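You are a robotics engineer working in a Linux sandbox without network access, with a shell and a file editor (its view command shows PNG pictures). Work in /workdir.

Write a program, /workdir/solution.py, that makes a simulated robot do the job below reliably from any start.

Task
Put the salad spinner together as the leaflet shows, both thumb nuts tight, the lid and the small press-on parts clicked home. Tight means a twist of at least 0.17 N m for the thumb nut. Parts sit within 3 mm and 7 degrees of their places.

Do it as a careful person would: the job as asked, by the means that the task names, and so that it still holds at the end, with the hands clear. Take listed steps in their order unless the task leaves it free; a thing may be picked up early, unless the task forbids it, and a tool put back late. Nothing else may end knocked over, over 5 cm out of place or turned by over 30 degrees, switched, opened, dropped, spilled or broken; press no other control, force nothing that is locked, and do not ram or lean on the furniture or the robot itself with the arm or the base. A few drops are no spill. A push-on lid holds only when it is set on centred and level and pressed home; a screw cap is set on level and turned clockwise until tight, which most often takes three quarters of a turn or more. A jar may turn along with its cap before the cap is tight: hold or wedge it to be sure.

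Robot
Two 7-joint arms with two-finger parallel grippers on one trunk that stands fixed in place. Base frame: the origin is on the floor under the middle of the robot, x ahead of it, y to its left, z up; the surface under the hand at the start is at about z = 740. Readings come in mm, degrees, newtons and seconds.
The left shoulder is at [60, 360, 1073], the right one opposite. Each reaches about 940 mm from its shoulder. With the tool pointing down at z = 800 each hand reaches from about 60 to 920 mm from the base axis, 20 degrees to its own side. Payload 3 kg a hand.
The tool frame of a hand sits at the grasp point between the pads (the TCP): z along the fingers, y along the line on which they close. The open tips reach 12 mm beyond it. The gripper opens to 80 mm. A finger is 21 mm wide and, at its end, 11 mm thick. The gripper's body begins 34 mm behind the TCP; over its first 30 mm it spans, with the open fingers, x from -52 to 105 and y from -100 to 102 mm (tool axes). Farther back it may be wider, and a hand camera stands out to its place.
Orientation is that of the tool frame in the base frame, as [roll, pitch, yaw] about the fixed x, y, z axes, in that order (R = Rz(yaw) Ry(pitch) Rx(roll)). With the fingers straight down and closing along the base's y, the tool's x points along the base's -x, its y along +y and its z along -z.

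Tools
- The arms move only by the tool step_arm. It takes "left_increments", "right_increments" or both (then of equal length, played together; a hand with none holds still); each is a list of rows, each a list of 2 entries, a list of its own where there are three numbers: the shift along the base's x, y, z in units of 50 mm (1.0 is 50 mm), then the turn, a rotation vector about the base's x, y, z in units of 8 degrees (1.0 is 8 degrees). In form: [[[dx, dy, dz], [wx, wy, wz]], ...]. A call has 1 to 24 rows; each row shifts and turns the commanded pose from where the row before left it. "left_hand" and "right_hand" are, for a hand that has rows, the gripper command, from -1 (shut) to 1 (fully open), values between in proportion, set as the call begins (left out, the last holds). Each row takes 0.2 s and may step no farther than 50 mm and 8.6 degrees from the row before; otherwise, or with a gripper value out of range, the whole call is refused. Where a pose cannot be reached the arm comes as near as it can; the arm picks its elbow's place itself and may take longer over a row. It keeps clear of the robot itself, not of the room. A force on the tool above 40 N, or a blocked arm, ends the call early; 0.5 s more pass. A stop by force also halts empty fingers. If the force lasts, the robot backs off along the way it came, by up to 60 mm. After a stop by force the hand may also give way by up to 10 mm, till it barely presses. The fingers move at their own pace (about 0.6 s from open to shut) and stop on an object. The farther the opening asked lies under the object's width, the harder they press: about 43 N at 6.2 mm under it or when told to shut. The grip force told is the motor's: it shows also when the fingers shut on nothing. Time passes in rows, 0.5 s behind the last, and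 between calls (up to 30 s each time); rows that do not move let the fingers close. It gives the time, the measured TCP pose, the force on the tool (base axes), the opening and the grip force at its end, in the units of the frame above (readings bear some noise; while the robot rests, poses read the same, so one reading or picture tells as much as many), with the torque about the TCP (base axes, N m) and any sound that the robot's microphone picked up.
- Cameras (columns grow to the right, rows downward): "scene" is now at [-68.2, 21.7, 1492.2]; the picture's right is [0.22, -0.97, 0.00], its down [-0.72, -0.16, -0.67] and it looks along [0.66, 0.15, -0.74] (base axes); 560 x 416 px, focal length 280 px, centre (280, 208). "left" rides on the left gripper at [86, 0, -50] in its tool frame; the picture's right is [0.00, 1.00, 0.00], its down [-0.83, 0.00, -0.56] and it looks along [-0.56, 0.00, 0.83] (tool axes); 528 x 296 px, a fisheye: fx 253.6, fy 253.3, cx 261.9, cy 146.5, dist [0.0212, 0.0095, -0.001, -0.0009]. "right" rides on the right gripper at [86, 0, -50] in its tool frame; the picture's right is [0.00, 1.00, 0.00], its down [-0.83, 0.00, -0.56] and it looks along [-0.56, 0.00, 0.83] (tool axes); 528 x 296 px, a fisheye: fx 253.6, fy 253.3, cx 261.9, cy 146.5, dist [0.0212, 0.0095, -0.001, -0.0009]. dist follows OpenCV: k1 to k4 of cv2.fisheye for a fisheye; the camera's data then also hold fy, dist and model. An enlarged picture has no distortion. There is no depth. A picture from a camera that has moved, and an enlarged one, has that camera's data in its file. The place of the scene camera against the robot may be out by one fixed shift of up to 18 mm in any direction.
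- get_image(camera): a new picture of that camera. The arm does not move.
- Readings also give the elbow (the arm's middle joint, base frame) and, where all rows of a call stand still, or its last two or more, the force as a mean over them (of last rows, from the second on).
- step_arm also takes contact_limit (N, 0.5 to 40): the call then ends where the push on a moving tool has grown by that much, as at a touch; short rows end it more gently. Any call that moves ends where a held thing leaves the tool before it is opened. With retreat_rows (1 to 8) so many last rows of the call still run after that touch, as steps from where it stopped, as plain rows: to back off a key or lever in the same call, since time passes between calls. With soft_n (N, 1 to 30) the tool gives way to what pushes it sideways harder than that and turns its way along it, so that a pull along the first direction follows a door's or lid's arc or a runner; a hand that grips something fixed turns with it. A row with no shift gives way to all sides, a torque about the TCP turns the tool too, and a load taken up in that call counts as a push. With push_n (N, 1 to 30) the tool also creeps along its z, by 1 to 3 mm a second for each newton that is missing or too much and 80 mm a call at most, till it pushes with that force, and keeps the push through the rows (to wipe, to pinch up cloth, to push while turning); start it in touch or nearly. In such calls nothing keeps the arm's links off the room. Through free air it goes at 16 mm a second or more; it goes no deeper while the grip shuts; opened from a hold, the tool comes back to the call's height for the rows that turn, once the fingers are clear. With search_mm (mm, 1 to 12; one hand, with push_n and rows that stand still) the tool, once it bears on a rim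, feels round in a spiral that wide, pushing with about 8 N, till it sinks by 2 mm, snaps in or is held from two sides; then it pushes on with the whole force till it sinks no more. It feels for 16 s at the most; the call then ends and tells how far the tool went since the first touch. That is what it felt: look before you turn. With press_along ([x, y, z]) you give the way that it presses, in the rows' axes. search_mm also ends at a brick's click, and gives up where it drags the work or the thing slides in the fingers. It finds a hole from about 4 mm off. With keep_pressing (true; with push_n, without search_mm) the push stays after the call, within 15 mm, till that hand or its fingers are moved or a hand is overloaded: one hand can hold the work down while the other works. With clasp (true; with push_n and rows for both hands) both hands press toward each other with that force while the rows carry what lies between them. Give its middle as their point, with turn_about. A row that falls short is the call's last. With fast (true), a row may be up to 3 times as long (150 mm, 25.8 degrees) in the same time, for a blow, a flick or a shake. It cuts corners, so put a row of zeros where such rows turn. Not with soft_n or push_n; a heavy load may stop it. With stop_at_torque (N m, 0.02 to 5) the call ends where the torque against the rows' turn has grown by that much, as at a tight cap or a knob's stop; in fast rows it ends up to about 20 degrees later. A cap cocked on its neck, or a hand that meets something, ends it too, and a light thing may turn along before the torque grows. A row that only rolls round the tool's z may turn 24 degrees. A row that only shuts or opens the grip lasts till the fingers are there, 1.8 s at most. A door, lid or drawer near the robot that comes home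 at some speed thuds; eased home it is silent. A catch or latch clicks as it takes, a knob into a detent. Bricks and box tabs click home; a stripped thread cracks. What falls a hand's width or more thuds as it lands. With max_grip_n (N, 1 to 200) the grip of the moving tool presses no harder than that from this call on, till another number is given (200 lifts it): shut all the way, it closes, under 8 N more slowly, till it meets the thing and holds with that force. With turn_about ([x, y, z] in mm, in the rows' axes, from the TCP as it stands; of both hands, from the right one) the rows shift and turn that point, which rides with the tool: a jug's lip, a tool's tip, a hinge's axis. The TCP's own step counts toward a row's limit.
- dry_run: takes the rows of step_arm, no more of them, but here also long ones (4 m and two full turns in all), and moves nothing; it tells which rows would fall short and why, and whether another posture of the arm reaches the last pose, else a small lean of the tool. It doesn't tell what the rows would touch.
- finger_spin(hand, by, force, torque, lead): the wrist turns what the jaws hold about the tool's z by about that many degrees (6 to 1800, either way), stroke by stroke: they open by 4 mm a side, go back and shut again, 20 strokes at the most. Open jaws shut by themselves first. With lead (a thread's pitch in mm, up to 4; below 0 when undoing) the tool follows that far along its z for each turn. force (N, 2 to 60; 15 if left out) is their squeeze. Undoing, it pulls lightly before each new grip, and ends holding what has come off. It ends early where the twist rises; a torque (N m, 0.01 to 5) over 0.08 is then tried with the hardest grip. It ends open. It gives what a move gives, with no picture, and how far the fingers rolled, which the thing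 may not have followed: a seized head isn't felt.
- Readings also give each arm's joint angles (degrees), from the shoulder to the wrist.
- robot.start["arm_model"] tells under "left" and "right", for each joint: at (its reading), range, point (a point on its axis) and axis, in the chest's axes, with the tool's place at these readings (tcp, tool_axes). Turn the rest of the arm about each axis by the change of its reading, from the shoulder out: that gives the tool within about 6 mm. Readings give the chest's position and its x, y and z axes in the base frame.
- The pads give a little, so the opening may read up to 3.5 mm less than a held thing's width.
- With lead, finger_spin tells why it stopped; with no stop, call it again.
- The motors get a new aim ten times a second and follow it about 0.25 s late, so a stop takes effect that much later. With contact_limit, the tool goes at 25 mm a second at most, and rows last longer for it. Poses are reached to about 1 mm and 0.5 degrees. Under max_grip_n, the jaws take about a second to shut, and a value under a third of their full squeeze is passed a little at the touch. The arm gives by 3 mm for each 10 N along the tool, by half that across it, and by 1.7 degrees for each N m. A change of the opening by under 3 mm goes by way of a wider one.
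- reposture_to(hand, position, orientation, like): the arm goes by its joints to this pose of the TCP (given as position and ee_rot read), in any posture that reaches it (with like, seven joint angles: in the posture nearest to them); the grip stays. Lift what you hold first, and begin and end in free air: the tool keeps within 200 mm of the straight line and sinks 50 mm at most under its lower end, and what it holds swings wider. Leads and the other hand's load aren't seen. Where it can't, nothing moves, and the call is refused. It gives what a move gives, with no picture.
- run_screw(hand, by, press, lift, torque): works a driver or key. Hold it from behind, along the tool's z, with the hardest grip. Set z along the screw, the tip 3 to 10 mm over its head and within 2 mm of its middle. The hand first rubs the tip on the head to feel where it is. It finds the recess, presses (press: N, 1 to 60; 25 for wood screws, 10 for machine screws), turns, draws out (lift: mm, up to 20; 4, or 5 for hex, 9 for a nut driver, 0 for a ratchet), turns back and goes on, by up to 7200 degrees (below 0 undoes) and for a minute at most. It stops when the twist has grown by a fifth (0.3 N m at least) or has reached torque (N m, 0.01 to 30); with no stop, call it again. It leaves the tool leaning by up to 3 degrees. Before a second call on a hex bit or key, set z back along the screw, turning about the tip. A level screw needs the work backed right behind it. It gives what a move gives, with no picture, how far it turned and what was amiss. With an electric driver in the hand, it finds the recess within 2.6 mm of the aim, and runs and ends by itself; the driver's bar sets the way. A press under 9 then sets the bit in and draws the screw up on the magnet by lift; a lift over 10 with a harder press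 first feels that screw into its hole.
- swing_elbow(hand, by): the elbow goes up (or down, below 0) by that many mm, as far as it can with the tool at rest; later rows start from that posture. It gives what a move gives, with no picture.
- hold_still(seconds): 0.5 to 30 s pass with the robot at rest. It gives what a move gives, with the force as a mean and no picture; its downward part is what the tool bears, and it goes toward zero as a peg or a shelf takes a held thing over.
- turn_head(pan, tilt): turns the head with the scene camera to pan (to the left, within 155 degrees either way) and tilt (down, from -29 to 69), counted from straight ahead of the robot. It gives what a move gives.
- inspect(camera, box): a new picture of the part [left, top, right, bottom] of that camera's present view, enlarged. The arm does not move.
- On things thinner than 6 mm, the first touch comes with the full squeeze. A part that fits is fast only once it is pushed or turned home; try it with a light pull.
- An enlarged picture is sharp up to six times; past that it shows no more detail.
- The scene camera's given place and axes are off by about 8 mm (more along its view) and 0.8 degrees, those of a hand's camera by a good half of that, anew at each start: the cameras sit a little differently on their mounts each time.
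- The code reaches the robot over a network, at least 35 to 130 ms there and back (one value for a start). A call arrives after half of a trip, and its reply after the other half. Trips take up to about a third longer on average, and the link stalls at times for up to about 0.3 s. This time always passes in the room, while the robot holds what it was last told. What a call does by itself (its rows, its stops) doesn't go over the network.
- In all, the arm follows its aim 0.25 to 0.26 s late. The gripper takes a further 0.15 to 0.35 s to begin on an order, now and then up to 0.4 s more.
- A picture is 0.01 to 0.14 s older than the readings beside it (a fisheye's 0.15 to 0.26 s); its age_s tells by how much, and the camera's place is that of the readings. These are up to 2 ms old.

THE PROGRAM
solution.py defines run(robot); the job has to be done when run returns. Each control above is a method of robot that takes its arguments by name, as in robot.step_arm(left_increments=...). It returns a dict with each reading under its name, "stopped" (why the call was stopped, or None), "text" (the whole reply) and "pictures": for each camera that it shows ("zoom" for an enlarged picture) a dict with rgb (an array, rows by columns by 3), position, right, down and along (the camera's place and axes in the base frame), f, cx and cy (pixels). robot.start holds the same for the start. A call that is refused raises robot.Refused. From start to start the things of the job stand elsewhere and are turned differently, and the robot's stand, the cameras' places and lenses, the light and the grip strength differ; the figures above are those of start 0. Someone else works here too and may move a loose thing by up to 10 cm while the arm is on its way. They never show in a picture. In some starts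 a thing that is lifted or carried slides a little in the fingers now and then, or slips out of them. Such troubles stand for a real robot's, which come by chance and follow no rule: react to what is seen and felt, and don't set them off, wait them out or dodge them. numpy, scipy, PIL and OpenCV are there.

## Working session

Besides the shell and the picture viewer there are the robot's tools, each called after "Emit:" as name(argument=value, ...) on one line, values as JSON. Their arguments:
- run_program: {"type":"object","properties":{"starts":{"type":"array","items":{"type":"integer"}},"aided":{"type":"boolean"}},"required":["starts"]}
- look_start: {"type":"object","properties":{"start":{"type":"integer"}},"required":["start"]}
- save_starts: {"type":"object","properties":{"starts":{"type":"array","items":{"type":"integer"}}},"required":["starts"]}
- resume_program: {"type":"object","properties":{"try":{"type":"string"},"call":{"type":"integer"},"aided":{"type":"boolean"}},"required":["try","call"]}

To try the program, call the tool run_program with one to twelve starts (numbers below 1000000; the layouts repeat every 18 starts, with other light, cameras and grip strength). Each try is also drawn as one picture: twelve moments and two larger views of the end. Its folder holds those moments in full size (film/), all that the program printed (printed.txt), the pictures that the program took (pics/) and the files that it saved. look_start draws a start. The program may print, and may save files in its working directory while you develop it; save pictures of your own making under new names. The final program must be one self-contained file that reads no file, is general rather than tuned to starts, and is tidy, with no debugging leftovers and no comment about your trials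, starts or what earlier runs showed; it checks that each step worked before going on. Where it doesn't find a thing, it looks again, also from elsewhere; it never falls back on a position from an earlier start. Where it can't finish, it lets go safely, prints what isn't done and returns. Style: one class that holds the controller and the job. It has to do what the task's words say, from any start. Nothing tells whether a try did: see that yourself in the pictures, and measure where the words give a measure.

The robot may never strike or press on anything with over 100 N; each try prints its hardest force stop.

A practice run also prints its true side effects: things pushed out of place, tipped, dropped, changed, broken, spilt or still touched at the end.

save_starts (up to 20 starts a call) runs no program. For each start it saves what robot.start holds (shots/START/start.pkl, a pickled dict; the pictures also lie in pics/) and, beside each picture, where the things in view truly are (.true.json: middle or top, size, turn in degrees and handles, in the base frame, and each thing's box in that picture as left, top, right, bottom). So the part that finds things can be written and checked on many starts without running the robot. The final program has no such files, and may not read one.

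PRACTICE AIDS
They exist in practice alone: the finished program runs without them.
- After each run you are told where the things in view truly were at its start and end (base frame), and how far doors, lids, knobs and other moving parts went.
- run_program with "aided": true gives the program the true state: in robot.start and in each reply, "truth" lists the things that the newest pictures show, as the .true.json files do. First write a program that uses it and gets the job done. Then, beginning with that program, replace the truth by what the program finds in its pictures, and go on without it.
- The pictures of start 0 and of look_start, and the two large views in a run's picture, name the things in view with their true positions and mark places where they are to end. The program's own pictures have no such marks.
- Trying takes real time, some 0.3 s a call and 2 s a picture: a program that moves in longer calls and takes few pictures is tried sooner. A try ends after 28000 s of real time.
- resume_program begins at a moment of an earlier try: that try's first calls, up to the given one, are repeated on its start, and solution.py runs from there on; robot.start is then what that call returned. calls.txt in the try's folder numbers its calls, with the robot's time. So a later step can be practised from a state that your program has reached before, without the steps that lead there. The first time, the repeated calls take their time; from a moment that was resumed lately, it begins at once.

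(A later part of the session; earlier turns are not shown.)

```bash
cd /workdir && cat src/a_geometry.py
```

```text
from functools import cache, reduce
from types import SimpleNamespace as Record

import cv2
import numpy as np
from scipy import ndimage
from scipy.optimize import linear_sum_assignment
from scipy.spatial import ConvexHull
from scipy.spatial.distance import cdist
from scipy.spatial.transform import Rotation

UP = np.array([0.0, 0.0, 1.0])


# ---------------------------------------------------------------- poses (4 x 4, mm and degrees)

def pose(xyz=(0, 0, 0), yaw=0.0, pitch=0.0, roll=0.0):
    angles = np.radians([yaw, pitch, roll])
    (a, b, c), (p, q, r) = np.cos(angles).tolist(), np.sin(angles).tolist()
    return np.array([[a * b, a * q * r - p * c, a * q * c + p * r, xyz[0]],
                     [p * b, p * q * r + a * c, p * q * c - a * r, xyz[1]],
                     [-q, b * r, b * c, xyz[2]], [0, 0, 0, 1.0]])


def twist(six):
    """The pose of a shift and a rotation vector."""
    T = pose(six[:3])
    T[:3, :3] = Rotation.from_rotvec(six[3:], degrees=True).as_matrix()
    return T


def between(A, B):
    """The shift and the rotation vector, in base axes, that lead from pose A to pose B."""
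    turn = Rotation.from_matrix(B[:3, :3] @ A[:3, :3].T).as_rotvec(degrees=True)
    return np.r_[B[:3, 3] - A[:3, 3], turn]


def stepped(T, six):
    """T shifted, and turned about its own origin, in base axes."""
    out = T.copy()
    out[:3, :3] = twist(six)[:3, :3] @ T[:3, :3]
    out[:3, 3] += six[:3]
    return out


def raised(T, by):
    return pose((0, 0, by)) @ T


def carry(T, points):
    return np.asarray(points, float) @ T[:3, :3].T + T[:3, 3]


def inv(T):
    return np.linalg.inv(T)


def norm(v):
    return np.sqrt(np.einsum('...i,...i', v, v))


def bearing(v):
    return np.degrees(np.arctan2(v[1], v[0]))


def yaw_of(T):
    return bearing(T[:3, 0])


def lean_of(T):
    return np.degrees(np.arccos(np.clip(T[2, 2], -1, 1)))


def wrap(angle, period=360.0):
    return (angle + period / 2) % period - period / 2


def polar(radius, angle, z=0.0):
    return np.array([radius * np.cos(np.radians(angle)), radius * np.sin(np.radians(angle)), z])


# ---------------------------------------------------------------- shapes

def circle(radius, z=0.0, at=(0, 0), n=32):
    a = np.arange(n) * 2 * np.pi / n
    return np.c_[at[0] + radius * np.cos(a), at[1] + radius * np.sin(a), np.full(n, float(z))]


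def slab(length, width, z):
    return np.array([[1, -1, 0], [1, 1, 0], [-1, 1, 0], [-1, -1, 0]]) * [length / 2, width / 2, 0] + z * UP


def lathe(profile, at=(0, 0), n=32):
    return [circle(r, z, at, n) for r, z in profile]


def hull(discs, z):
    """The outline round some discs (x, y, radius)."""
    points = np.vstack([circle(r, z, (x, y), 48) for x, y, r in discs])
    return points[ConvexHull(points[:, :2]).vertices]


def teeth(count, root, tip, thickness, z, phase=0.0):
    flank = [(root, -thickness / 2), ((root + tip) / 2, -thickness / 2), (tip, -thickness / 8)]
    tooth = np.array([(x, y, z) for x, y in flank + [(x, -y) for x, y in flank[::-1]]])
    return np.vstack([carry(pose(yaw=phase + 360 * k / count), tooth) for k in range(count)])


def shape(solids, marks=()):
    """A mesh from solids (stacks of anticlockwise rings, from the foot up) and outlines drawn on them."""
    points, faces = [], []
    for rings in solids:
        n, first = len(rings[0]), len(points)
        points += [*np.vstack(rings), rings[0].mean(0), rings[-1].mean(0)]
        foot, top, last = len(points) - 2, len(points) - 1, first + (len(rings) - 1) * n
        for i in range(n):
            j = (i + 1) % n
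            faces += [(foot, first + j, first + i), (top, last + i, last + j)]
            for a in range(first, last, n):
                faces += [(a + i, a + j, a + n + j), (a + i, a + n + j, a + n + i)]
    owner = {(f[k], f[(k + 1) % 3]): i for i, f in enumerate(faces) for k in range(3)}
    edges = [e for e in owner if e[0] < e[1]]
    sides = np.array([(owner[a, b], owner[b, a]) for a, b in edges])
    drawn = []
    for ring in marks:
        drawn += [(len(points) + i, len(points) + (i + 1) % len(ring)) for i in range(len(ring))]
        points += list(ring)
    points, faces = np.array(points), np.array(faces)
    normals = np.cross(*(points[faces[:, k]] - points[faces[:, 0]] for k in (1, 2)))
    normals /= norm(normals)[:, None] + 1e-12
    sharp = np.sum(normals[sides[:, 0]] * normals[sides[:, 1]], 1) < 0.45
    return Record(points=points, faces=faces, normals=normals, edges=np.array(edges), sides=sides,
                  sharp=sharp, drawn=np.array(drawn, int).reshape(-1, 2))


def facing(mesh, eye):
    return np.sum(mesh.normals * (eye - mesh.points[mesh.faces[:, 0]]), 1) > 1e-6


def hidden(mesh, eye, points):
    """Which of the points the mesh hides from the eye (all in the mesh's frame)."""
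    corners = mesh.points[mesh.faces[facing(mesh, eye)]] - eye
    if not len(corners) or not len(points):
        return np.zeros(len(points), bool)
    shares = np.linalg.inv(corners.transpose(2, 0, 1).swapaxes(0, 1)).astype(np.float32)
    rays = (points - eye).T.astype(np.float32)
    a, b, c = (shares[:, k] @ rays for k in range(3))
    return ((a > 0) & (b > 0) & (c > 0) & (a + b + c > 1.004)).any(0)


def contour(mesh, eye, count, wanted=lambda points: np.ones(len(points), bool)):
    """Evenly spread points, with their tangents, on the wanted edges that the eye sees of the mesh."""
    front = facing(mesh, eye)[mesh.sides]
    edges = np.vstack([mesh.edges[(front[:, 0] != front[:, 1]) | (front.all(1) & mesh.sharp)], mesh.drawn])
    start, run = mesh.points[edges[:, 0]], np.diff(mesh.points[edges], axis=1)[:, 0]
    sight = (start - eye) / norm(start - eye)[:, None]
    lengths = norm(np.cross(run, sight)) + 1e-9
    ends = np.cumsum(lengths)
    spots = (np.arange(8 * count) + 0.5) * ends[-1] / (8 * count)
    k = np.searchsorted(ends, spots)
    share = 1 - (ends[k] - spots) / lengths[k]
    points = start[k] + share[:, None] * run[k]
    seen = np.flatnonzero(wanted(points))
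    seen = seen[::max(1, round(len(seen) / count))]
    seen = seen[~hidden(mesh, eye, points[seen])]
    return Record(points=points[seen], tangents=(run[k] / norm(run[k])[:, None])[seen],
                  edges=edges[k][seen], share=share[seen])


# ---------------------------------------------------------------- pictures

def view_of(picture, correction, blinds=()):
    """A picture with its camera's corrected pose and the blinds (mesh, pose) that stand in it."""
    given = np.eye(4)
    axes = np.c_[picture['right'], picture['down'], picture['along']]
    given[:3, :3], given[:3, 3] = Rotation.from_matrix(axes).as_matrix(), picture['position']
    rgb = np.asarray(picture['rgb'])
    return Record(rgb=rgb, tone=cv2.GaussianBlur(np.log(rgb.astype(np.float32) + 20), (0, 0), 0.8),
                  given=given, pose=given @ correction, blinds=list(blinds), dist=picture.get('dist'),
                  f=np.array([picture['f'], picture.get('fy', picture['f'])]),
                  centre=np.array([picture['cx'], picture['cy']]) - 0.5)


def pixels(view, local):
    """The pixels of points given in the camera's frame."""
    if view.dist is None:
        return view.centre + view.f * local[..., :2] / np.maximum(local[..., 2:], 1e-3)
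    off = norm(local[..., :2]) + 1e-9
    angle = np.arctan2(off, local[..., 2])
    angle = angle * (1 + sum(k * np.minimum(angle, 1.4) ** (2 * i + 2) for i, k in enumerate(view.dist)))
    return view.centre + view.f * local[..., :2] * (angle / off)[..., None]


def project(view, points):
    return pixels(view, carry(inv(view.pose), points))


def on_level(view, pixel, z):
    """Where the ray through a pixel of an enlarged picture meets the level z."""
    flat = (np.asarray(pixel, float) - view.centre) / view.f
    ray = np.concatenate([flat, np.ones_like(flat[..., :1])], -1) @ view.pose[:3, :3].T
    return view.pose[:3, 3] + ray * ((z - view.pose[2, 3]) / ray[..., 2:])


def sample(image, at):
    return cv2.remap(image, at.astype(np.float32), None, cv2.INTER_LINEAR, borderMode=cv2.BORDER_REPLICATE)


def within(view, at, margin=3):
    return np.all((at >= margin) & (at <= np.array(view.rgb.shape[1::-1]) - 1 - margin), -1)


def traced(view, T, line):
    """The pixels and the picture's normals of a contour of a thing at pose T."""
    at = project(view, carry(T, line.points))
    along = project(view, carry(T, line.points + 0.05 * line.tangents)) - at
    along /= norm(along)[:, None] + 1e-12
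    return at, along[:, ::-1] * [1, -1]


def edges_near(view, at, normals, reach):
    """For each pixel: how far along its normal the likeliest edge lies, and how clear it is (0 to 1)."""
    steps = np.arange(-reach - 2, reach + 2.1, 0.5)
    line = at[:, None] + steps[:, None] * normals[:, None]
    aside = normals[:, None, ::-1] * [1, -1]
    tone = sum(sample(view.tone, line + s * aside) for s in (-1.5, 0, 1.5)) / 3
    slope = norm(tone[:, 2:] - tone[:, :-2])
    before, here, after = slope[:, :-2], slope[:, 1:-1], slope[:, 2:]
    peaks = np.where((here >= before) & (here > after), here, 0)
    clear = peaks ** 2 / (peaks ** 2 + 0.04 ** 2)
    best = np.argmax(clear * peaks ** 0.3 * np.exp(-0.7 * (steps[2:-2] / reach) ** 2), 1)
    b, h, a = (v[np.arange(len(at)), best] for v in (before, here, after))
    fraction = np.clip(0.5 * (b - a) / np.minimum(b - 2 * h + a, -1e-9), -0.5, 0.5)
    return steps[2:-2][best] + 0.5 * fraction, clear[np.arange(len(at)), best]


# ---------------------------------------------------------------- fitting shapes to pictures

def visible(view, mesh, T, blinds, count):
    """The contour of a thing at pose T, without what is out of the picture or behind a blind."""
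    eye = view.pose[:3, 3]
    line = contour(mesh, carry(inv(T), eye), count, lambda points: within(view, project(view, carry(T, points))))
    world, keep = carry(T, line.points), np.ones(len(line.points), bool)
    for blind, B in [*view.blinds, *blinds]:
        keep[keep] = ~hidden(blind, carry(inv(B), eye), carry(inv(B), world[keep]))
    return Record(points=line.points[keep], tangents=line.tangents[keep])


def fit(views, mesh, T, spread, blinds=(), reaches=(9, 5, 3, 2), count=400, mount_spread=None):
    """Move a thing's pose until its contours lie on the pictures' edges.

    spread tells how far each coordinate of the pose (shift and turn, in base axes) may be off.
    With mount_spread the camera's correction is found too. The score is the share of the contour
    that lies on an edge.
    """
    spread = np.r_[spread, mount_spread if mount_spread is not None else np.zeros(6)]
    free = np.flatnonzero(spread)
    stiffness = 1 / spread[free] ** 2
    x, score, seen = np.zeros(12), 0.0, 0
    for reach in reaches:
        here, marks = stepped(T, x[:6]), []
        for view in views:
            moved = Record(**{**vars(view), 'pose': view.pose @ twist(x[6:])})
            line = visible(moved, mesh, here, blinds, count)
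            if len(line.points):
                at, normals = traced(moved, here, line)
                off, clear = edges_near(moved, at, normals, reach)
                marks.append((view, line.points, at + off[:, None] * normals, normals, clear))
        seen = sum(len(m[1]) for m in marks)
        if seen < 20:
            return Record(pose=T, mount=np.eye(4), score=0.0, seen=seen)

        def misses(y):
            thing, mount = stepped(T, y[:6]), twist(y[6:])
            return np.concatenate([np.sum((pixels(v, carry(inv(v.pose @ mount) @ thing, p)) - goal) * n, 1)
                                   for v, p, goal, n, _ in marks])

        clear, miss = np.concatenate([m[4] for m in marks]), misses(x)
        slopes = np.stack([(misses(x + 1e-3 * np.eye(12)[k]) - miss) / 1e-3 for k in free], 1)
        step = np.zeros(len(free))
        for width in (1, 1, 0.6, 0.4, 0.3, 0.25, 0.25, 0.25):
            weight = 0.2 * clear / (1 + ((miss + slopes @ step) / (width * reach + 0.3)) ** 2) ** 2
            step = np.linalg.solve(slopes.T @ (slopes * weight[:, None]) + np.diag(stiffness),
                                   -slopes.T @ (weight * miss) - stiffness * x[free])
        x[free] += step
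        score = float(np.mean(clear * np.exp(-((miss + slopes @ step) / 1.3) ** 2)))
    return Record(pose=stepped(T, x[:6]), mount=twist(x[6:]), score=score, seen=seen)


def edge_directions(view):
    """For each pixel on an edge, twice the edge's direction as a vector."""
    gx, gy = (cv2.Sobel(view.tone, cv2.CV_32F, *d) / 8 for d in ((1, 0), (0, 1)))
    field = np.dstack([np.sum(gx * gx - gy * gy, 2), np.sum(2 * gx * gy, 2)])
    return field / (norm(field)[..., None] + 0.04 ** 2)


def locate(view, mesh, guesses, radius, spread, blinds=(), axes=((1, 0, 0), (0, 1, 0)), keep=3, count=400):
    """The best fit of a thing that lies within radius (mm, along two axes) of one of the guessed poses."""
    scale = view.f[0] / norm(guesses[0][:3, 3] - view.pose[:3, 3])
    step = max(radius / 14, 2 / scale)
    if not hasattr(view, 'directions'):
        view.directions = edge_directions(view)
    field = cv2.GaussianBlur(view.directions, (0, 0), 0.6 * step * scale)
    span = np.arange(-radius, radius + step / 2, step)
    shifts = np.array([(a, b) for a in span for b in span if np.hypot(a, b) <= radius + step]) @ np.array(axes)
    ranked = []
    for T in guesses:
        line = visible(view, mesh, T, blinds, count // 2)
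        if len(line.points) < 15:
            continue
        nx, ny = traced(view, T, line)[1].T
        at = project(view, carry(T, line.points) + shifts[:, None])
        match = np.sum(sample(field, at) * np.c_[nx * nx - ny * ny, 2 * nx * ny], 2) * within(view, at)
        match = match.mean(1)
        for _ in range(1 + keep // len(guesses)):
            k = np.argmax(match)
            ranked.append((match[k], pose(shifts[k]) @ T))
            match[norm(shifts - shifts[k]) < 2.5 * step] = -1
    ranked.sort(key=lambda r: -r[0])
    first = max(5, min(16, int(1.2 * step * scale) + 2))
    fits = [fit([view], mesh, T, spread, blinds, (first, 6, 4, 2), count) for _, T in ranked[:keep]]
    return max(fits, key=lambda f: f.score, default=Record(pose=guesses[0], score=0.0, seen=0))
```

```bash
cd /workdir && cat src/b_parts.py
```

```text
# ---------------------------------------------------------------- the kit (mm; each part's origin is under its axis)

AXLE, IDLER_PIN, DRAIN, STUDS = (58.0, 0.0), (18.1, 20.7), (-35.0, -66.0), ((-52.0, 0.0), (24.0, -46.0))
LID_TOP, COVER_TOP, CRANK_ARM = 17.5, 16.5, 36.0
TABLE, TRAY_HALF, TRAY_FLOOR, HOLDERS = 740.0, np.array([130, 170]), 4.0, ((30, -60, 9.5), (90, -60, 11.5))
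HANDLE = pose((-30, 60, LID_TOP), 24)
COVER_DISCS = [(*AXLE, 38), (*IDLER_PIN, 24), (*STUDS[0], 14), (*STUDS[1], 14)]


def rounded(radius, foot, top, fillet):
    return [(radius, foot), (radius, top - fillet), (radius - 0.3 * fillet, top - 0.3 * fillet), (radius - fillet, top)]


def plug(stem, stem_top, head, top):
    return shape([lathe([(stem - 1, 0), (stem, 1), (stem, stem_top), (head, stem_top), (head, top - 1.7),
                         (head - 1.7, top)])])


def gear(count, root, tip, extras=(), marks=()):
    return shape([[teeth(count, root, tip, 2.8, z) for z in (0, 9)], lathe([(root + 0.1, 0), (root + 0.1, 10)], n=48),
                  *extras], marks)


def square_shaft(side, foot, shoulder, tip, top):
    return [slab(s, s, z) for s, z in ((side, foot), (side, shoulder), (tip, top))]


def bowl_shape():
    key = [slab(width, 7.7, z) + [0, -97.7, 0] for width, z in ((15.5, 74), (15.5, 94), (8, 100))]
    return shape([lathe([(10, 7.8), (10, 8.3)]), lathe(rounded(4, 8.3, 18, 1.5)), key],
                 [circle(94, 99.5, n=96), circle(59.6, 1.5, n=64)])


def basket_shape():
    column = [(12, 45), (12, 79.5), (9.5, 82.3), (6.2, 82.3), (6.2, 93), (5.2, 94)]
    return shape([lathe(column), square_shaft(7.8, 93, 101.3, 4.4, 104.3)],
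                 [circle(80.8, 72.2, n=96), circle(84, 72.2, n=96)])


def lid_shape():
    z = LID_TOP
    solids = [lathe([(100.1, 0), (100.1, z)], n=96), lathe(rounded(4, z, z + 58, 1.5), AXLE, 20),
              lathe(rounded(3, z, z + 11, 1.2), IDLER_PIN, 16),
              [carry(HANDLE, hull([(x, y, r) for x in (-21.5, 21.5) for y in (-3, 3)], h))
               for r, h in ((4, 0), (4, 18), (2, 20))]]
    solids += [lathe([(6, z), (6, z + 14), *rounded(3, z + 14, z + 27, 1)], at, 16) for at in STUDS]
    arrow = np.array([(0, -99, z + 0.2), (11, -82.1, z + 0.2), (-11, -82.1, z + 0.2)])
    return shape(solids, [circle(6.6, z), circle(7.7, z, DRAIN), arrow])


def cover_shape():
    z = COVER_TOP
    return shape([[hull(COVER_DISCS, 0), hull(COVER_DISCS, z)], lathe([(10, z), (10, z + 11), (7.1, z + 11), (7.1, z + 1)])],
                 [circle(11.7, z, AXLE)] + [circle(3.6, z, at) for at in STUDS])


def crank_shape():
    end = (CRANK_ARM, 0)
    return shape([lathe([(14, 0), (14, 15.8)]), [slab(22, 14, z) + [20, 0, 0] for z in (0, 7.8)],
                  lathe([(9, 0), (9, 9)], end), lathe(rounded(4, 9, 26.5, 1.3), end, 20)], [slab(15.7, 15.7, 15.8)])


def tray_outline(z):
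    corners = [(a * (TRAY_HALF[0] - 18), b * (TRAY_HALF[1] - 18), 18) for a in (-1, 1) for b in (-1, 1)]
    return hull(corners, z)


def tray_shape():
    return shape([lathe([(r, TRAY_FLOOR), (r, 18), (r - 3.8, 18), (r - 3.8, 6)], (x, y)) for x, y, r in HOLDERS],
                 [tray_outline(10.5)])


def tray_discs():
    a, b = TRAY_HALF - 3.5
    rim = [(side * a, y, 3.5, 11) for side in (-1, 1) for y in np.linspace(14 - b, b - 14, 52)]
    rim += [(x, side * b, 3.5, 11) for side in (-1, 1) for x in np.linspace(14 - a, a - 14, 39)]
    rim += [(i * (a - 14.5 + x), k * (b - 14.5 + y), 3.5, 11) for i in (-1, 1) for k in (-1, 1)
            for x, y, _ in circle(14.5, n=16)[1:4]]
    return rim + [(*holder, 18) for holder in HOLDERS]


def kind(mesh, period, discs, tint=None, ring=(7, 16, 15), rests=(), grip=(0, 0, 0), width=0, headings=range(0, 360, 15)):
    """What the program knows of a kind of part.

    period: the turn after which it looks the same (0: round); discs: (x, y, radius, top) that cover it;
    tint: its brightness and hue against the table's, and how far the brightness varies;
    ring: the least and greatest radius and the height of a round outline on it;
    rests: the tilts at which it can lie; grip, width, headings: where and how the tool holds it.
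    """
    return Record(mesh=mesh, period=period, discs=np.array(discs, float), tint=tint, ring=ring, rests=rests,
                  grip=np.array(grip, float), width=width, headings=headings, height=mesh.points[:, 2].max(),
                  radius=norm(mesh.points[:, :2]).max())


WOOD = np.array([4.55, 0.32, 0.42])
WOOD_TINT, TRAY_TINT, MARK_TINT = (0, 0, 0, 0.6), (0.3, -0.45, -0.53, 0.45), (0.15, 0.34, 0.35, 0.45)
MARKS = {'bowl': (98, 92), 'lid': (88, LID_TOP)}
KINDS = {
    'tray': kind(tray_shape(), 360, tray_discs(), TRAY_TINT, (0, 0, TRAY_FLOOR)),
    'bowl': kind(bowl_shape(), 360, [(0, 0, 64 + 0.3 * z, z) for z in range(10, 101, 10)] + [(0, -95, 9, 100)],
                 ring=(91, 97, 100)),
    'basket': kind(basket_shape(), 90, [(0, 0, 84, 73), (0, 0, 12, 105)], (0.0, -0.67, 0.4, 0.5), (79, 87, 72),
                   grip=(0, 0, 78), width=24),
    'lid': kind(lid_shape(), 360, [(0, 0, 100, LID_TOP), (*AXLE, 4, 76), (*IDLER_PIN, 3, 29)]
                + [(*at, 6, 45) for at in STUDS] + [(*carry(HANDLE, (x, 0, 0))[:2], 8, 38) for x in range(-18, 19, 9)],
                (0.72, -0.27, -0.38, 0.3), (96, 104, LID_TOP), grip=carry(HANDLE, (0, 0, 14.5)), width=14, headings=(24, 204)),
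    'cover': kind(cover_shape(), 360, [(*d, COVER_TOP) for d in COVER_DISCS] + [(0, 0, 10, 28)]
                  + [(x, y, r, COVER_TOP) for x, y, r in ((-26, -1, 21), (-4, -4, 30), (25, -15, 36))],
                  (-0.08, -0.72, 0.48, 0.35), (0, 0, COVER_TOP), grip=(0, 0, COVER_TOP + 14), width=20),
    'large gear': kind(gear(24, 27, 32.3, [lathe([(11, 10), (11, 32.2)]), square_shaft(14.8, 32.2, 46, 11, 48.4)]),
                       90, [(0, 0, 32.5, 10), (0, 0, 11, 48.5)], (-0.09, 0.34, 0.3, 0.3), (25, 34, 10),
                       grip=(0, 0, 32), width=22),
    'crank': kind(crank_shape(), 360, [(0, 0, 14, 16), (16, 0, 7, 8), (24, 0, 7, 8), (CRANK_ARM, 0, 9, 9), (CRANK_ARM, 0, 4, 27)],
                  (0.65, -0.29, -0.38, 0.35), grip=(0, 0, 15.5), width=28),
    'idler gear': kind(gear(12, 11.85, 17.2, marks=[circle(3.25, 10)]), 30, [(0, 0, 17.3, 10)], (-0.05, -0.64, -0.93, 0.35),
                       grip=(0, 0, 16.5), width=34, headings=range(0, 360, 30)),
    'small gear': kind(gear(10, 9.3, 14.75, marks=[slab(9, 9, 10)]), 180, [(0, 0, 14.8, 10)], (0.2, -0.11, 0.7, 0.35),
                       grip=(0, 0, 15), width=29, headings=range(18, 360, 36)),
    'bush': kind(shape([lathe(rounded(8, 0, 15.6, 2))], [circle(4.4)]), 0, [(0, 0, 8, 16)], (0.65, -0.27, -0.28, 0.3),
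                 rests=(90,), grip=(0, 0, 16), width=16),
    'nut 1': kind(shape([lathe([(10.8, 0), (10.8, 13), (10.1, 14)])], [circle(3.3), circle(3.3, 14)]), 0, [(0, 0, 11, 14)],
                (-0.6, -0.25, -0.36, 0.28), rests=(90,), grip=(0, 0, 15.5), width=22),
    'stopper': kind(plug(7.3, 9, 12, 22), 0, [(0, 0, 12, 22)], (0.0, -0.32, -0.4, 0.25),
                    rests=(60,), grip=(0, 0, 24), width=24),
    'button': kind(plug(6.6, 12, 10, 22.5), 0, [(0, 0, 10, 23)], (-0.11, 0.8, -0.27, 0.35),
                   rests=(74,), grip=(0, 0, 26), width=20),
    'grip': kind(shape([lathe(rounded(11, 0, 30, 3))], [circle(4.2)]), 0, [(0, 0, 11, 30)], (0.18, 0.1, -0.98, 0.35),
                 rests=(90,), grip=(0, 0, 22), width=22),
    'cap': kind(shape([lathe(rounded(10, 0, 13, 2))], [circle(4.2)]), 0, [(0, 0, 10, 13)], (0.35, -0.26, -0.34, 0.5),
                rests=(90,), grip=(0, 0, 15.5), width=20),
}
KINDS['nut 2'] = KINDS['nut 1']
LEAFLET = kind(shape([[slab(193, 420, 0), slab(2, 420, 265)]]), 180, [], (0.35, -0.23, -0.3, 0.45), (0, 0, 0))


def seat(host, at, entry, fall=0.0, clicks=False):
    """Where a part belongs on its host, how far above that they first meet, and how far it is left to fall."""
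    return Record(host=host, at=np.array(at, float), entry=entry, fall=fall, clicks=clicks)


SEATS = {
    'bush': seat('bowl', (0, 0, 8.3), 37, fall=37),
    'basket': seat('bowl', (0, 0, 9.6), 16),
    'lid': seat('bowl', (0, 0, 88), 28, clicks=True),
    'small gear': seat('basket', (0, 0, 88 + LID_TOP - 9.6), 9),
    'idler gear': seat('lid', (*IDLER_PIN, LID_TOP), 11, fall=7),
    'large gear': seat('lid', (*AXLE, LID_TOP), 58),
    'cover': seat('lid', (0, 0, LID_TOP), 58),
    'nut 1': seat('lid', (*STUDS[0], LID_TOP + COVER_TOP), 11),
    'nut 2': seat('lid', (*STUDS[1], LID_TOP + COVER_TOP), 11),
    'button': seat('cover', (0, 0, COVER_TOP - 1), 12, clicks=True),
    'stopper': seat('lid', (*DRAIN, LID_TOP - 9), 9, clicks=True),
    'crank': seat('large gear', (0, 0, 32.2), 26),
    'cap': seat('lid', (*AXLE, LID_TOP + 48.4), 10, clicks=True),
    'grip': seat('crank', (CRANK_ARM, 0, 9), 18, clicks=True),
}
LOOK_ALIKES = ('bush', 'cap', 'stopper', 'nut 1', 'nut 2')
TEETH = {'small gear': 10, 'idler gear': 12, 'large gear': 24}


def discs_of(name, T):
    """The upright discs (x, y, radius, top) that cover a part at a pose."""
    part = KINDS[name]
    if lean_of(T) > 20:
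        points = carry(T, part.mesh.points)
        return np.array([[*points.mean(0)[:2], norm((points - points.mean(0))[:, :2]).max(), points[:, 2].max()]])
    return np.c_[carry(T, part.discs[:, :3] * [1, 1, 0])[:, :2], part.discs[:, 2], T[2, 3] + part.discs[:, 3]]


def meshing_yaw(driver, A, name, at):
    """A yaw at which the teeth of a gear at a point fall between those of the driver at pose A."""
    toward = bearing(at - A[:3, 3])
    return toward + 180 + ((toward - yaw_of(A)) * TEETH[driver] - 180) / TEETH[name]


# ---------------------------------------------------------------- the robot's hands (tool frame)

SHOULDERS = {'left': np.array([60, 360, 1073.0]), 'right': np.array([60, -360, 1073.0])}
WRIST_MIDDLE = {'left': 135, 'right': 225}
LOOKOUTS = {'right': [(510, -90), (760, -90), (760, -330), (510, -330)],
            'left': [(510, 150), (760, 150), (760, 390), (510, 390), (510, 620), (760, 620)]}
OFFSETS = ((0, 0), (0, 2), (0, 4), (0, 6.5), (4, 0), (-4, 0))
PITCHES = (-48, -40, -32, -24, -16, -8, 0, 8, 16, 24, 30)
FINGER = shape([[slab(width, outer - inner, z) + [0, (inner + outer) / 2, 0] for width, inner, outer, z in
                 ((22, 12, 28, -37), (22, 6, 15, -10), (22, -0.3, 15, -9.9), (22, -0.3, 13, 12.3))]])


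def tool_pose(at, heading, pitch=0.0):
    """Fingers down, the camera toward heading; a pitch above 0 lowers the camera's side."""
    return pose(at, heading, pitch, 180)


def tool_angles(T):
    """The heading, the pitch and the roll of a tool pose."""
    return np.degrees([np.arctan2(T[1, 0], T[0, 0]), -np.arcsin(T[2, 0]), np.arctan2(-T[2, 1], -T[2, 2])])


def fingers(T, opening):
    return [(FINGER, T @ pose(yaw=side) @ pose((0, opening / 2, 0))) for side in (0, 180)]


def wrist_turn(hand, T):
    """How far the wrist is from the middle of its range at this pose."""
    return wrap(yaw_of(T) - bearing(T[:3, 3] - SHOULDERS[hand]) - WRIST_MIDDLE[hand])


def stretch(hand, T):
    """The distance from the shoulder to the wrist at this pose."""
    back = SHOULDERS[hand] - (T[:3, 3] - 207 * T[:3, 2])
    along = back @ T[:3, 2]
    return np.hypot(along, norm(back - along * T[:3, 2]) - 88)


def reachable(hand, T):
    return abs(wrist_turn(hand, T)) < 148 and all(240 < stretch(hand, raised(T, by)) < 704 for by in (0, 990 - T[2, 3]))


def sheet(x0, x1, half, z, step):
    x, y = np.meshgrid(np.linspace(x0, x1, int((x1 - x0) / step) + 2), np.linspace(-half, half, int(2 * half / step) + 2))
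    return np.c_[x.ravel(), y.ravel(), np.full(x.size, z)]


HAND = np.vstack([sheet(-24, 24, 102, -36, 6), sheet(-53, -24, 22, -40, 7), sheet(-53, -24, 22, -60, 15),
                  sheet(-53, 80, 22, -82, 15), *(sheet(-32, 32, 102, z, 16) for z in (-52, -75, -100)),
                  carry(pose((94, 0, -62), pitch=-34), np.vstack([sheet(-14, 14, 15, z, 8) for z in (-14, 0, 14)])),
                  sheet(-20, 20, 95, -130, 16), *(circle(47, z, n=20) for z in (-112, -135, -160))])


@cache
def finger_points(opening):
    one = np.vstack([sheet(-11, 11, thick / 2, z, 6) + [0, (opening + thick) / 2, 0]
                     for thick, z in ((13, 12.3), (14, 2), (15, -10), (21, -23), (28, -36))])
    return np.vstack([one, one * [1, -1, 1]])


def arm_points(hand, T):
    """Points on the hand's body, on the wrist and under the forearm."""
    wrist = carry(T, (0, 0, -207))
    back = (SHOULDERS[hand] - wrist) / norm(SHOULDERS[hand] - wrist)
    under = wrist + np.outer(np.arange(0, 300, 50), back)[:, None] + circle(42, -55, n=12)
    return np.vstack([carry(T, HAND), under.reshape(-1, 3)])


def clearance(points, discs, enough=12.0):
    """How far the points keep from the side or the top of every disc; height counts threefold."""
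    least, most = points.min(0), points.max(0)
    outside = norm(discs[:, :2] - np.clip(discs[:, :2], least[:2], most[:2])) - discs[:, 2]
    discs = discs[(outside < enough) & (discs[:, 3] > least[2] - enough / 3)]
    points = points[points[:, 2] < discs[:, 3].max(initial=0) + enough / 3]
    aside = cdist(points[:, :2], discs[:, :2]) - discs[:, 2]
    return np.maximum(aside, 3 * (points[:, 2:] - discs[:, 3])).min(initial=enough)


def tip_depth(pitch):
    """How far the fingers reach under the TCP at a pitch."""
    return polar(1, abs(pitch))[:2] @ [12.3, 11]


def grasps(name, P, pitches=PITCHES, offsets=OFFSETS):
    """The ways to hold a part where it rests, the plainest first; an offset is a shift (ahead, up) of the tool."""
    part, tilt, points = KINDS[name], lean_of(P), carry(P, KINDS[name].mesh.points)
    tips = carry(P, part.grip) - 12.3 * UP
    if tilt > 45:
        tips = np.r_[carry(P, max(17.5, part.grip[2] - 2) * UP)[:2], points[:, 2].min() + 2]
    holds = [(tips, heading, part.width) for heading in yaw_of(P) + np.array(part.headings)]
    if 45 < tilt < 135:
        along = bearing(P[:3, 2])
        holds = [(tips, along + turn, part.width) for turn in (0, 180)]
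        holds += [(np.r_[middle_of(name, P)[:2], tips[2]], along + turn, np.ptp(points @ polar(1, along))) for turn in (90, 270)]
    options = [Record(cost=abs(pitch) / 12 + 0.5 * up + 0.8 * abs(ahead) + glare(heading), width=width,
                      tool=tool_pose(at + polar(ahead, heading, tip_depth(pitch) + up), heading, pitch))
               for pitch in pitches for ahead, up in offsets for at, heading, width in holds]
    return sorted(options, key=lambda option: option.cost)


def put_downs(hand, name, held, spot, pitch):
    """The reachable poses of the tool and of its part for putting the part down on a spot."""
    level = tool_pose((0, 0, 0), 0, np.clip(pitch, PITCHES[0], PITCHES[-1]))
    lowest = min(carry(level @ held, KINDS[name].mesh.points)[:, 2].min(), -tip_depth(tool_angles(level)[1]) - 1)
    level = pose(-np.r_[middle_of(name, level @ held)[:2], lowest]) @ level
    for turn in sorted(range(-135, 136, 30), key=abs):
        T = pose(spot, bearing(spot - SHOULDERS[hand]) + WRIST_MIDDLE[hand] + turn) @ level
        if reachable(hand, T):
            yield T, T @ held


def crowding(room):
    """A cost for having little room."""
    return np.inf if room < 1.5 else 0.8 * max(0.0, 9 - room)


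def glare(heading):
    """A cost for looking toward the window."""
    return max(0.0, -np.cos(np.radians(heading))) ** 2
```

```bash
cd /workdir && cat src/c_survey.py
```

```text
# ---------------------------------------------------------------- finding things in pictures from above

def tints(view):
    """Each pixel's brightness, redness and yellowness against those of the table."""
    r, g, b = np.log(cv2.GaussianBlur(view.rgb, (0, 0), 1).astype(np.float32) + 8).transpose(2, 0, 1)
    tint = np.dstack([(r + g + b) / 3, r - g, g - b])
    some, wood = tint[::4, ::4].reshape(-1, 3), WOOD
    for width in (0.3, 0.2, 0.15):
        weight = np.exp(-norm((some - wood) / [3 * width, width, width]) ** 2)
        wood = (weight @ some + 50 * wood) / (weight.sum() + 50)
    return (tint - wood).astype(np.float32)


def likeness(view, points, *wanted):
    """How like the nearest of the wanted tints the picture is at some points (0 to 1)."""
    if not hasattr(view, 'tint'):
        view.tint = tints(view)
    tint = sample(view.tint, project(view, points))
    spreads = [[w[3], *(0.09 + 0.1 * np.abs(w[1:3] + WOOD[1:]))] for w in wanted]
    return np.max([np.exp(-0.5 * norm((tint - w[:3]) / s) ** 2) for w, s in zip(wanted, spreads)], 0)


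def unhidden(view, points, blinds=()):
    """Which points lie in the picture and clear of the blinds' outlines."""
    covered = np.zeros(view.rgb.shape[:2], np.uint8)
    for mesh, T in [*view.blinds, *blinds]:
        outline = cv2.convexHull(np.clip(project(view, carry(T, mesh.points)), -3000, 3000).astype(np.int32))
        cv2.fillConvexPoly(covered, outline, 1)
    at = project(view, points)
    return within(view, at) & (sample(covered, at) == 0)


def mosaic(views, points, *wanted):
    """The likeness of some points to the wanted tints, as a mean over the pictures that show them."""
    seen = [unhidden(view, points) for view in views]
    return sum(s * likeness(view, points, *wanted) for s, view in zip(seen, views)) / (sum(seen) + 0.01)


def level_grid(centre, half, step, z):
    span = np.arange(-half, half + step / 2, step)
    x, y = np.meshgrid(span + centre[0], span + centre[1])
    return np.dstack([x, y, np.full_like(x, z)])


def rings_round(middle, radii, n=32):
    return np.multiply.outer(radii, circle(1, n=n)) + middle


def round_spots(view, ring):
    """The roundish outlines of that size (least and greatest radius, height), each as (clearness, middle)."""
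    least, most, height = ring
    step = 1 if most < 40 else 2
    grid = level_grid(on_level(view, view.centre, TABLE), 260, step, TABLE + height)
    tone = sample(cv2.GaussianBlur(view.tone, (0, 0), 0.5 * step), project(view, grid))
    gx, gy = (cv2.Sobel(tone, cv2.CV_32F, *d) / 8 for d in ((1, 0), (0, 1)))
    xx, xy, yy = np.sum(gx * gx, 2), np.sum(gx * gy, 2), np.sum(gy * gy, 2)
    scale, total = (unhidden(view, grid) / (xx + yy + 0.045 ** 2)).astype(np.float32), 0
    for angle in range(0, 180, 15):
        c, s = map(float, polar(1, angle)[:2])
        across = (c * c * xx + 2 * c * s * xy + s * s * yy) * scale
        across = np.pad(across * across * across, most)
        for side in (-1, 1):
            corners = [(most + round(r * s), most + round(r * c)) for r in side * np.arange(least, most + 1, step) / step]
            total = total + reduce(np.maximum, (across[i:i + len(grid), k:k + len(grid)] for i, k in corners)) / 24
    total = cv2.GaussianBlur(total, (0, 0), 1.5)
    peaks = (total == cv2.dilate(total, np.ones((21, 21)))) & (total > 0.3)
    return list(zip(total[peaks], grid[peaks]))


def by_colour(views, part, yaws, region=lambda x, y: True):
    """The pose at which a large thing's outline holds most of its colour, and its surroundings least."""
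    grid, options = level_grid((650, 150), 750, 5, TABLE + part.ring[2]), []
    ground = mosaic(views, grid, *{WOOD_TINT, TRAY_TINT} - {part.tint})
    votes = (mosaic(views, grid, part.tint) - ground) * region(grid[..., 0], grid[..., 1])
    half = int(part.radius / 5) + 6
    for yaw in yaws:
        inside = np.zeros((2 * half + 1,) * 2, np.uint8)
        outline = carry(pose(yaw=yaw), part.mesh.points)[:, :2] / 5 + half
        cv2.fillConvexPoly(inside, cv2.convexHull(outline.round().astype(np.int32)), 1)
        around = cv2.dilate(inside, np.ones((7, 7))) - inside
        match = cv2.filter2D(votes, -1, inside / inside.sum() - around / around.sum(), borderType=cv2.BORDER_CONSTANT)
        options.append((match.max(), yaw, grid.reshape(-1, 3)[match.argmax()]))
    _, yaw, at = max(options, key=lambda option: option[0])
    return pose((*at[:2], TABLE), yaw)


def leaflet_in(views, tray):
    """The pose of the leaflet, which stands behind the tray and faces the robot."""
    T = by_colour(views, LEAFLET, range(-21, 22, 3), lambda x, y: (x > tray[0, 3] + TRAY_HALF[0]) & (y > tray[1, 3] - 250))
    fits = [fit(views, LEAFLET.mesh, T @ pose((0, y, 0)), [10, 20, 0, 0, 0, 3], reaches=(16, 10, 5, 3)) for y in (-25, 0, 25)]
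    return max(fits, key=lambda f: f.score).pose


def large_thing(views, name, tray=None):
    """The best fit of the tray, the bowl, the basket, the lid or the cover."""
    part, fits = KINDS[name], []
    if name in ('bowl', 'basket'):
        spots = sorted((spot for view in views for spot in round_spots(view, part.ring)), key=lambda spot: -spot[0])
        guesses = [pose((*at[:2], TABLE)) for _, at in spots[:4]]
    else:
        guesses = [by_colour(views, part, range(0, 1 if name == 'lid' else 360, 5))]
    for T in guesses:
        T[2, 3] = TABLE if tray is None else floor_at(tray, T[:3, 3])
        turns = {'tray': (0, 180), 'basket': (0, 30, 60)}.get(name, (0,))
        if name in MARKS:
            radius, z = MARKS[name]
            marked = mosaic(views, rings_round(T[:3, 3] + z * UP, radius + np.arange(-6, 7, 3), 180), MARK_TINT).sum(0)
            turns = [2 * np.argmax(ndimage.uniform_filter1d(marked, 5, mode='wrap')) + 90]
        shown = [unhidden(view, carry(T, part.mesh.points)[None]).mean() for view in views]
        best = [view for view, share in zip(views, shown) if share >= 0.8 * max(shown)]
        fits += [fit(best, part.mesh, T @ pose(yaw=turn), [8, 8, 0, 0, 0, 4], reaches=(14, 9, 5, 3, 2)) for turn in turns]
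    return max(fits, key=lambda f: f.score, default=Record(score=0.0))


def floor_at(tray, at):
    return TABLE + TRAY_FLOOR * np.all(np.abs(carry(inv(tray), (*at[:2], 0))[:2]) < TRAY_HALF)


def middle_of(name, T):
    return carry(T, KINDS[name].height / 2 * UP)


def resting(name, at, yaw, tilt=0.0):
    """The pose of a part that rests on the level at[2], with its middle over at."""
    T = pose(yaw=yaw, pitch=tilt)
    return pose(at - np.r_[middle_of(name, T)[:2], carry(T, KINDS[name].mesh.points)[:, 2].min() * (tilt > 0)]) @ T


def refit(view, name, at, radius, tilts=(0,), blinds=(), count=400):
    """The best fit of a part that rests near a point, turned in any way."""
    part, guesses = KINDS[name], []
    for tilt in tilts:
        yaws = np.arange(0, 360, 15) if tilt else np.arange(0, part.period or 1, 6 if 'gear' in name else 10)
        guesses += [resting(name, at, yaw, tilt) for yaw in yaws]
    return locate(view, part.mesh, guesses, radius, [4, 4, 0, 0, 0, 8], blinds, keep=2, count=count)


def colouring(view, part, at):
    """How well a place shows a part's colour, with table or tray round it (0 to 1)."""
    radius = part.discs[0, 2]
    own = likeness(view, rings_round(at, np.linspace(0.2, 0.9, 5) * radius), part.tint).mean()
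    ground = likeness(view, rings_round(at, radius + np.array([14, 19, 24])), WOOD_TINT, TRAY_TINT).mean()
    return min(1.0, 0.1 + 2 * own) * min(1.0, 0.1 + 2.5 * ground)


def judged(views, name, at, radius=9):
    """The best fit of a small part near a point, standing or lying, with its worth over the pictures."""
    part, best = KINDS[name], Record(worth=0.0)
    for tilt in (0, *part.rests):
        if best.worth < 0.8:
            f = refit(views[0], name, at, radius, (tilt,), count=160)
            fits = [f] + [fit([view], part.mesh, f.pose, [3, 3, 0, 0, 0, 3], count=160) for view in views[1:]]
            colours = [colouring(view, part, middle_of(name, f.pose)) for view in views]
            worth = np.mean([g.score for g in fits]) * np.mean(colours) ** 0.5 * (0.9 if tilt else 1)
            best = max(best, Record(name=name, pose=f.pose, worth=worth), key=lambda b: b.worth)
    return best


def small_things(views, wanted, known):
    """Fits of the wanted small parts, away from the known things."""
    tray, large = known['tray'], [(KINDS[name].mesh, T) for name, T in known.items() if 60 < KINDS[name].radius < 150]
    taken = [(carry(tray, (x, y, 0)), r) for x, y, r in HOLDERS]
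    taken += [(middle_of(name, T), KINDS[name].discs[0, 2]) for name, T in known.items() if KINDS[name].radius < 60]
    spots, table = [], []
    for ring in {KINDS[name].ring for name in wanted}:
        fitting = [name for name in wanted if KINDS[name].ring == ring]
        for view in views:
            spots += [(clearness * max(colouring(view, KINDS[name], at) for name in fitting), at, fitting)
                      for clearness, at in round_spots(view, ring)]
    for _, at, fitting in sorted(spots, key=lambda spot: -spot[0]):
        outline = rings_round(at, [KINDS[fitting[0]].ring[1]])
        shown = sorted((view for view in views if unhidden(view, outline, large).mean() > 0.75),
                       key=lambda view: norm(at - view.pose[:3, 3]))[:3]
        if not shown or any(norm(at[:2] - middle[:2]) < radius + 4 for middle, radius in taken):
            continue
        colours = {name: np.mean([colouring(view, KINDS[name], at) for view in shown]) for name in fitting}
        fits = {name: judged(shown, name, np.r_[at[:2], floor_at(tray, at)])
                for name in fitting if colours[name] > max(0.15, 0.4 * max(colours.values()))}
        table.append([fits.get(name, Record(worth=0.0)) for name in wanted])
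        best = max(table[-1], key=lambda f: f.worth)
        taken += [(at, 6)]
        if best.worth > 0.55:
            taken += [(carry(best.pose, (x, y, KINDS[best.name].height / 2)), r) for x, y, r, _ in KINDS[best.name].discs]
        if len(table) >= len(wanted) + 8:
            break
    worths = np.array([[f.worth for f in row] for row in table]).reshape(-1, len(wanted))
    return [table[i][k] for i, k in zip(*linear_sum_assignment(-worths)) if worths[i, k] > 0.4]


def calibrated(views, name, T):
    """The fit of a part and of the camera's place on the hand, from pictures taken round the part."""
    mesh = KINDS[name].mesh
    fits = [locate(view, mesh, [T], 20, [6, 6, 12, 0, 0, 3], keep=2) for view in views]
    slopes, misses = [np.c_[np.zeros((3, 3)), 0.05 * np.eye(3)]], [np.zeros(3)]
    for view, f in zip(views, fits):
        slopes.append(f.score * np.c_[np.eye(3), -view.pose[:3, :3]] * [1, 1, 0, 1, 1, 1])
        misses.append(f.score * between(T, f.pose)[:3])
    start = np.linalg.lstsq(np.vstack(slopes), np.concatenate(misses), rcond=None)[0]
    moved = [Record(**{**vars(view), 'pose': view.pose @ pose(start[3:])}) for view in views]
    T = stepped(T, np.r_[start[:3], 0, 0, np.median([between(T, f.pose)[5] for f in fits])])
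    f = fit(moved, mesh, T, [8, 8, 0, 0, 0, 3], (), (20, 14, 9, 5, 3, 2, 2), 500, [5, 5, 6, 0.5, 0.5, 0.5])
    f.mount = pose(start[3:]) @ f.mount
    return f
```

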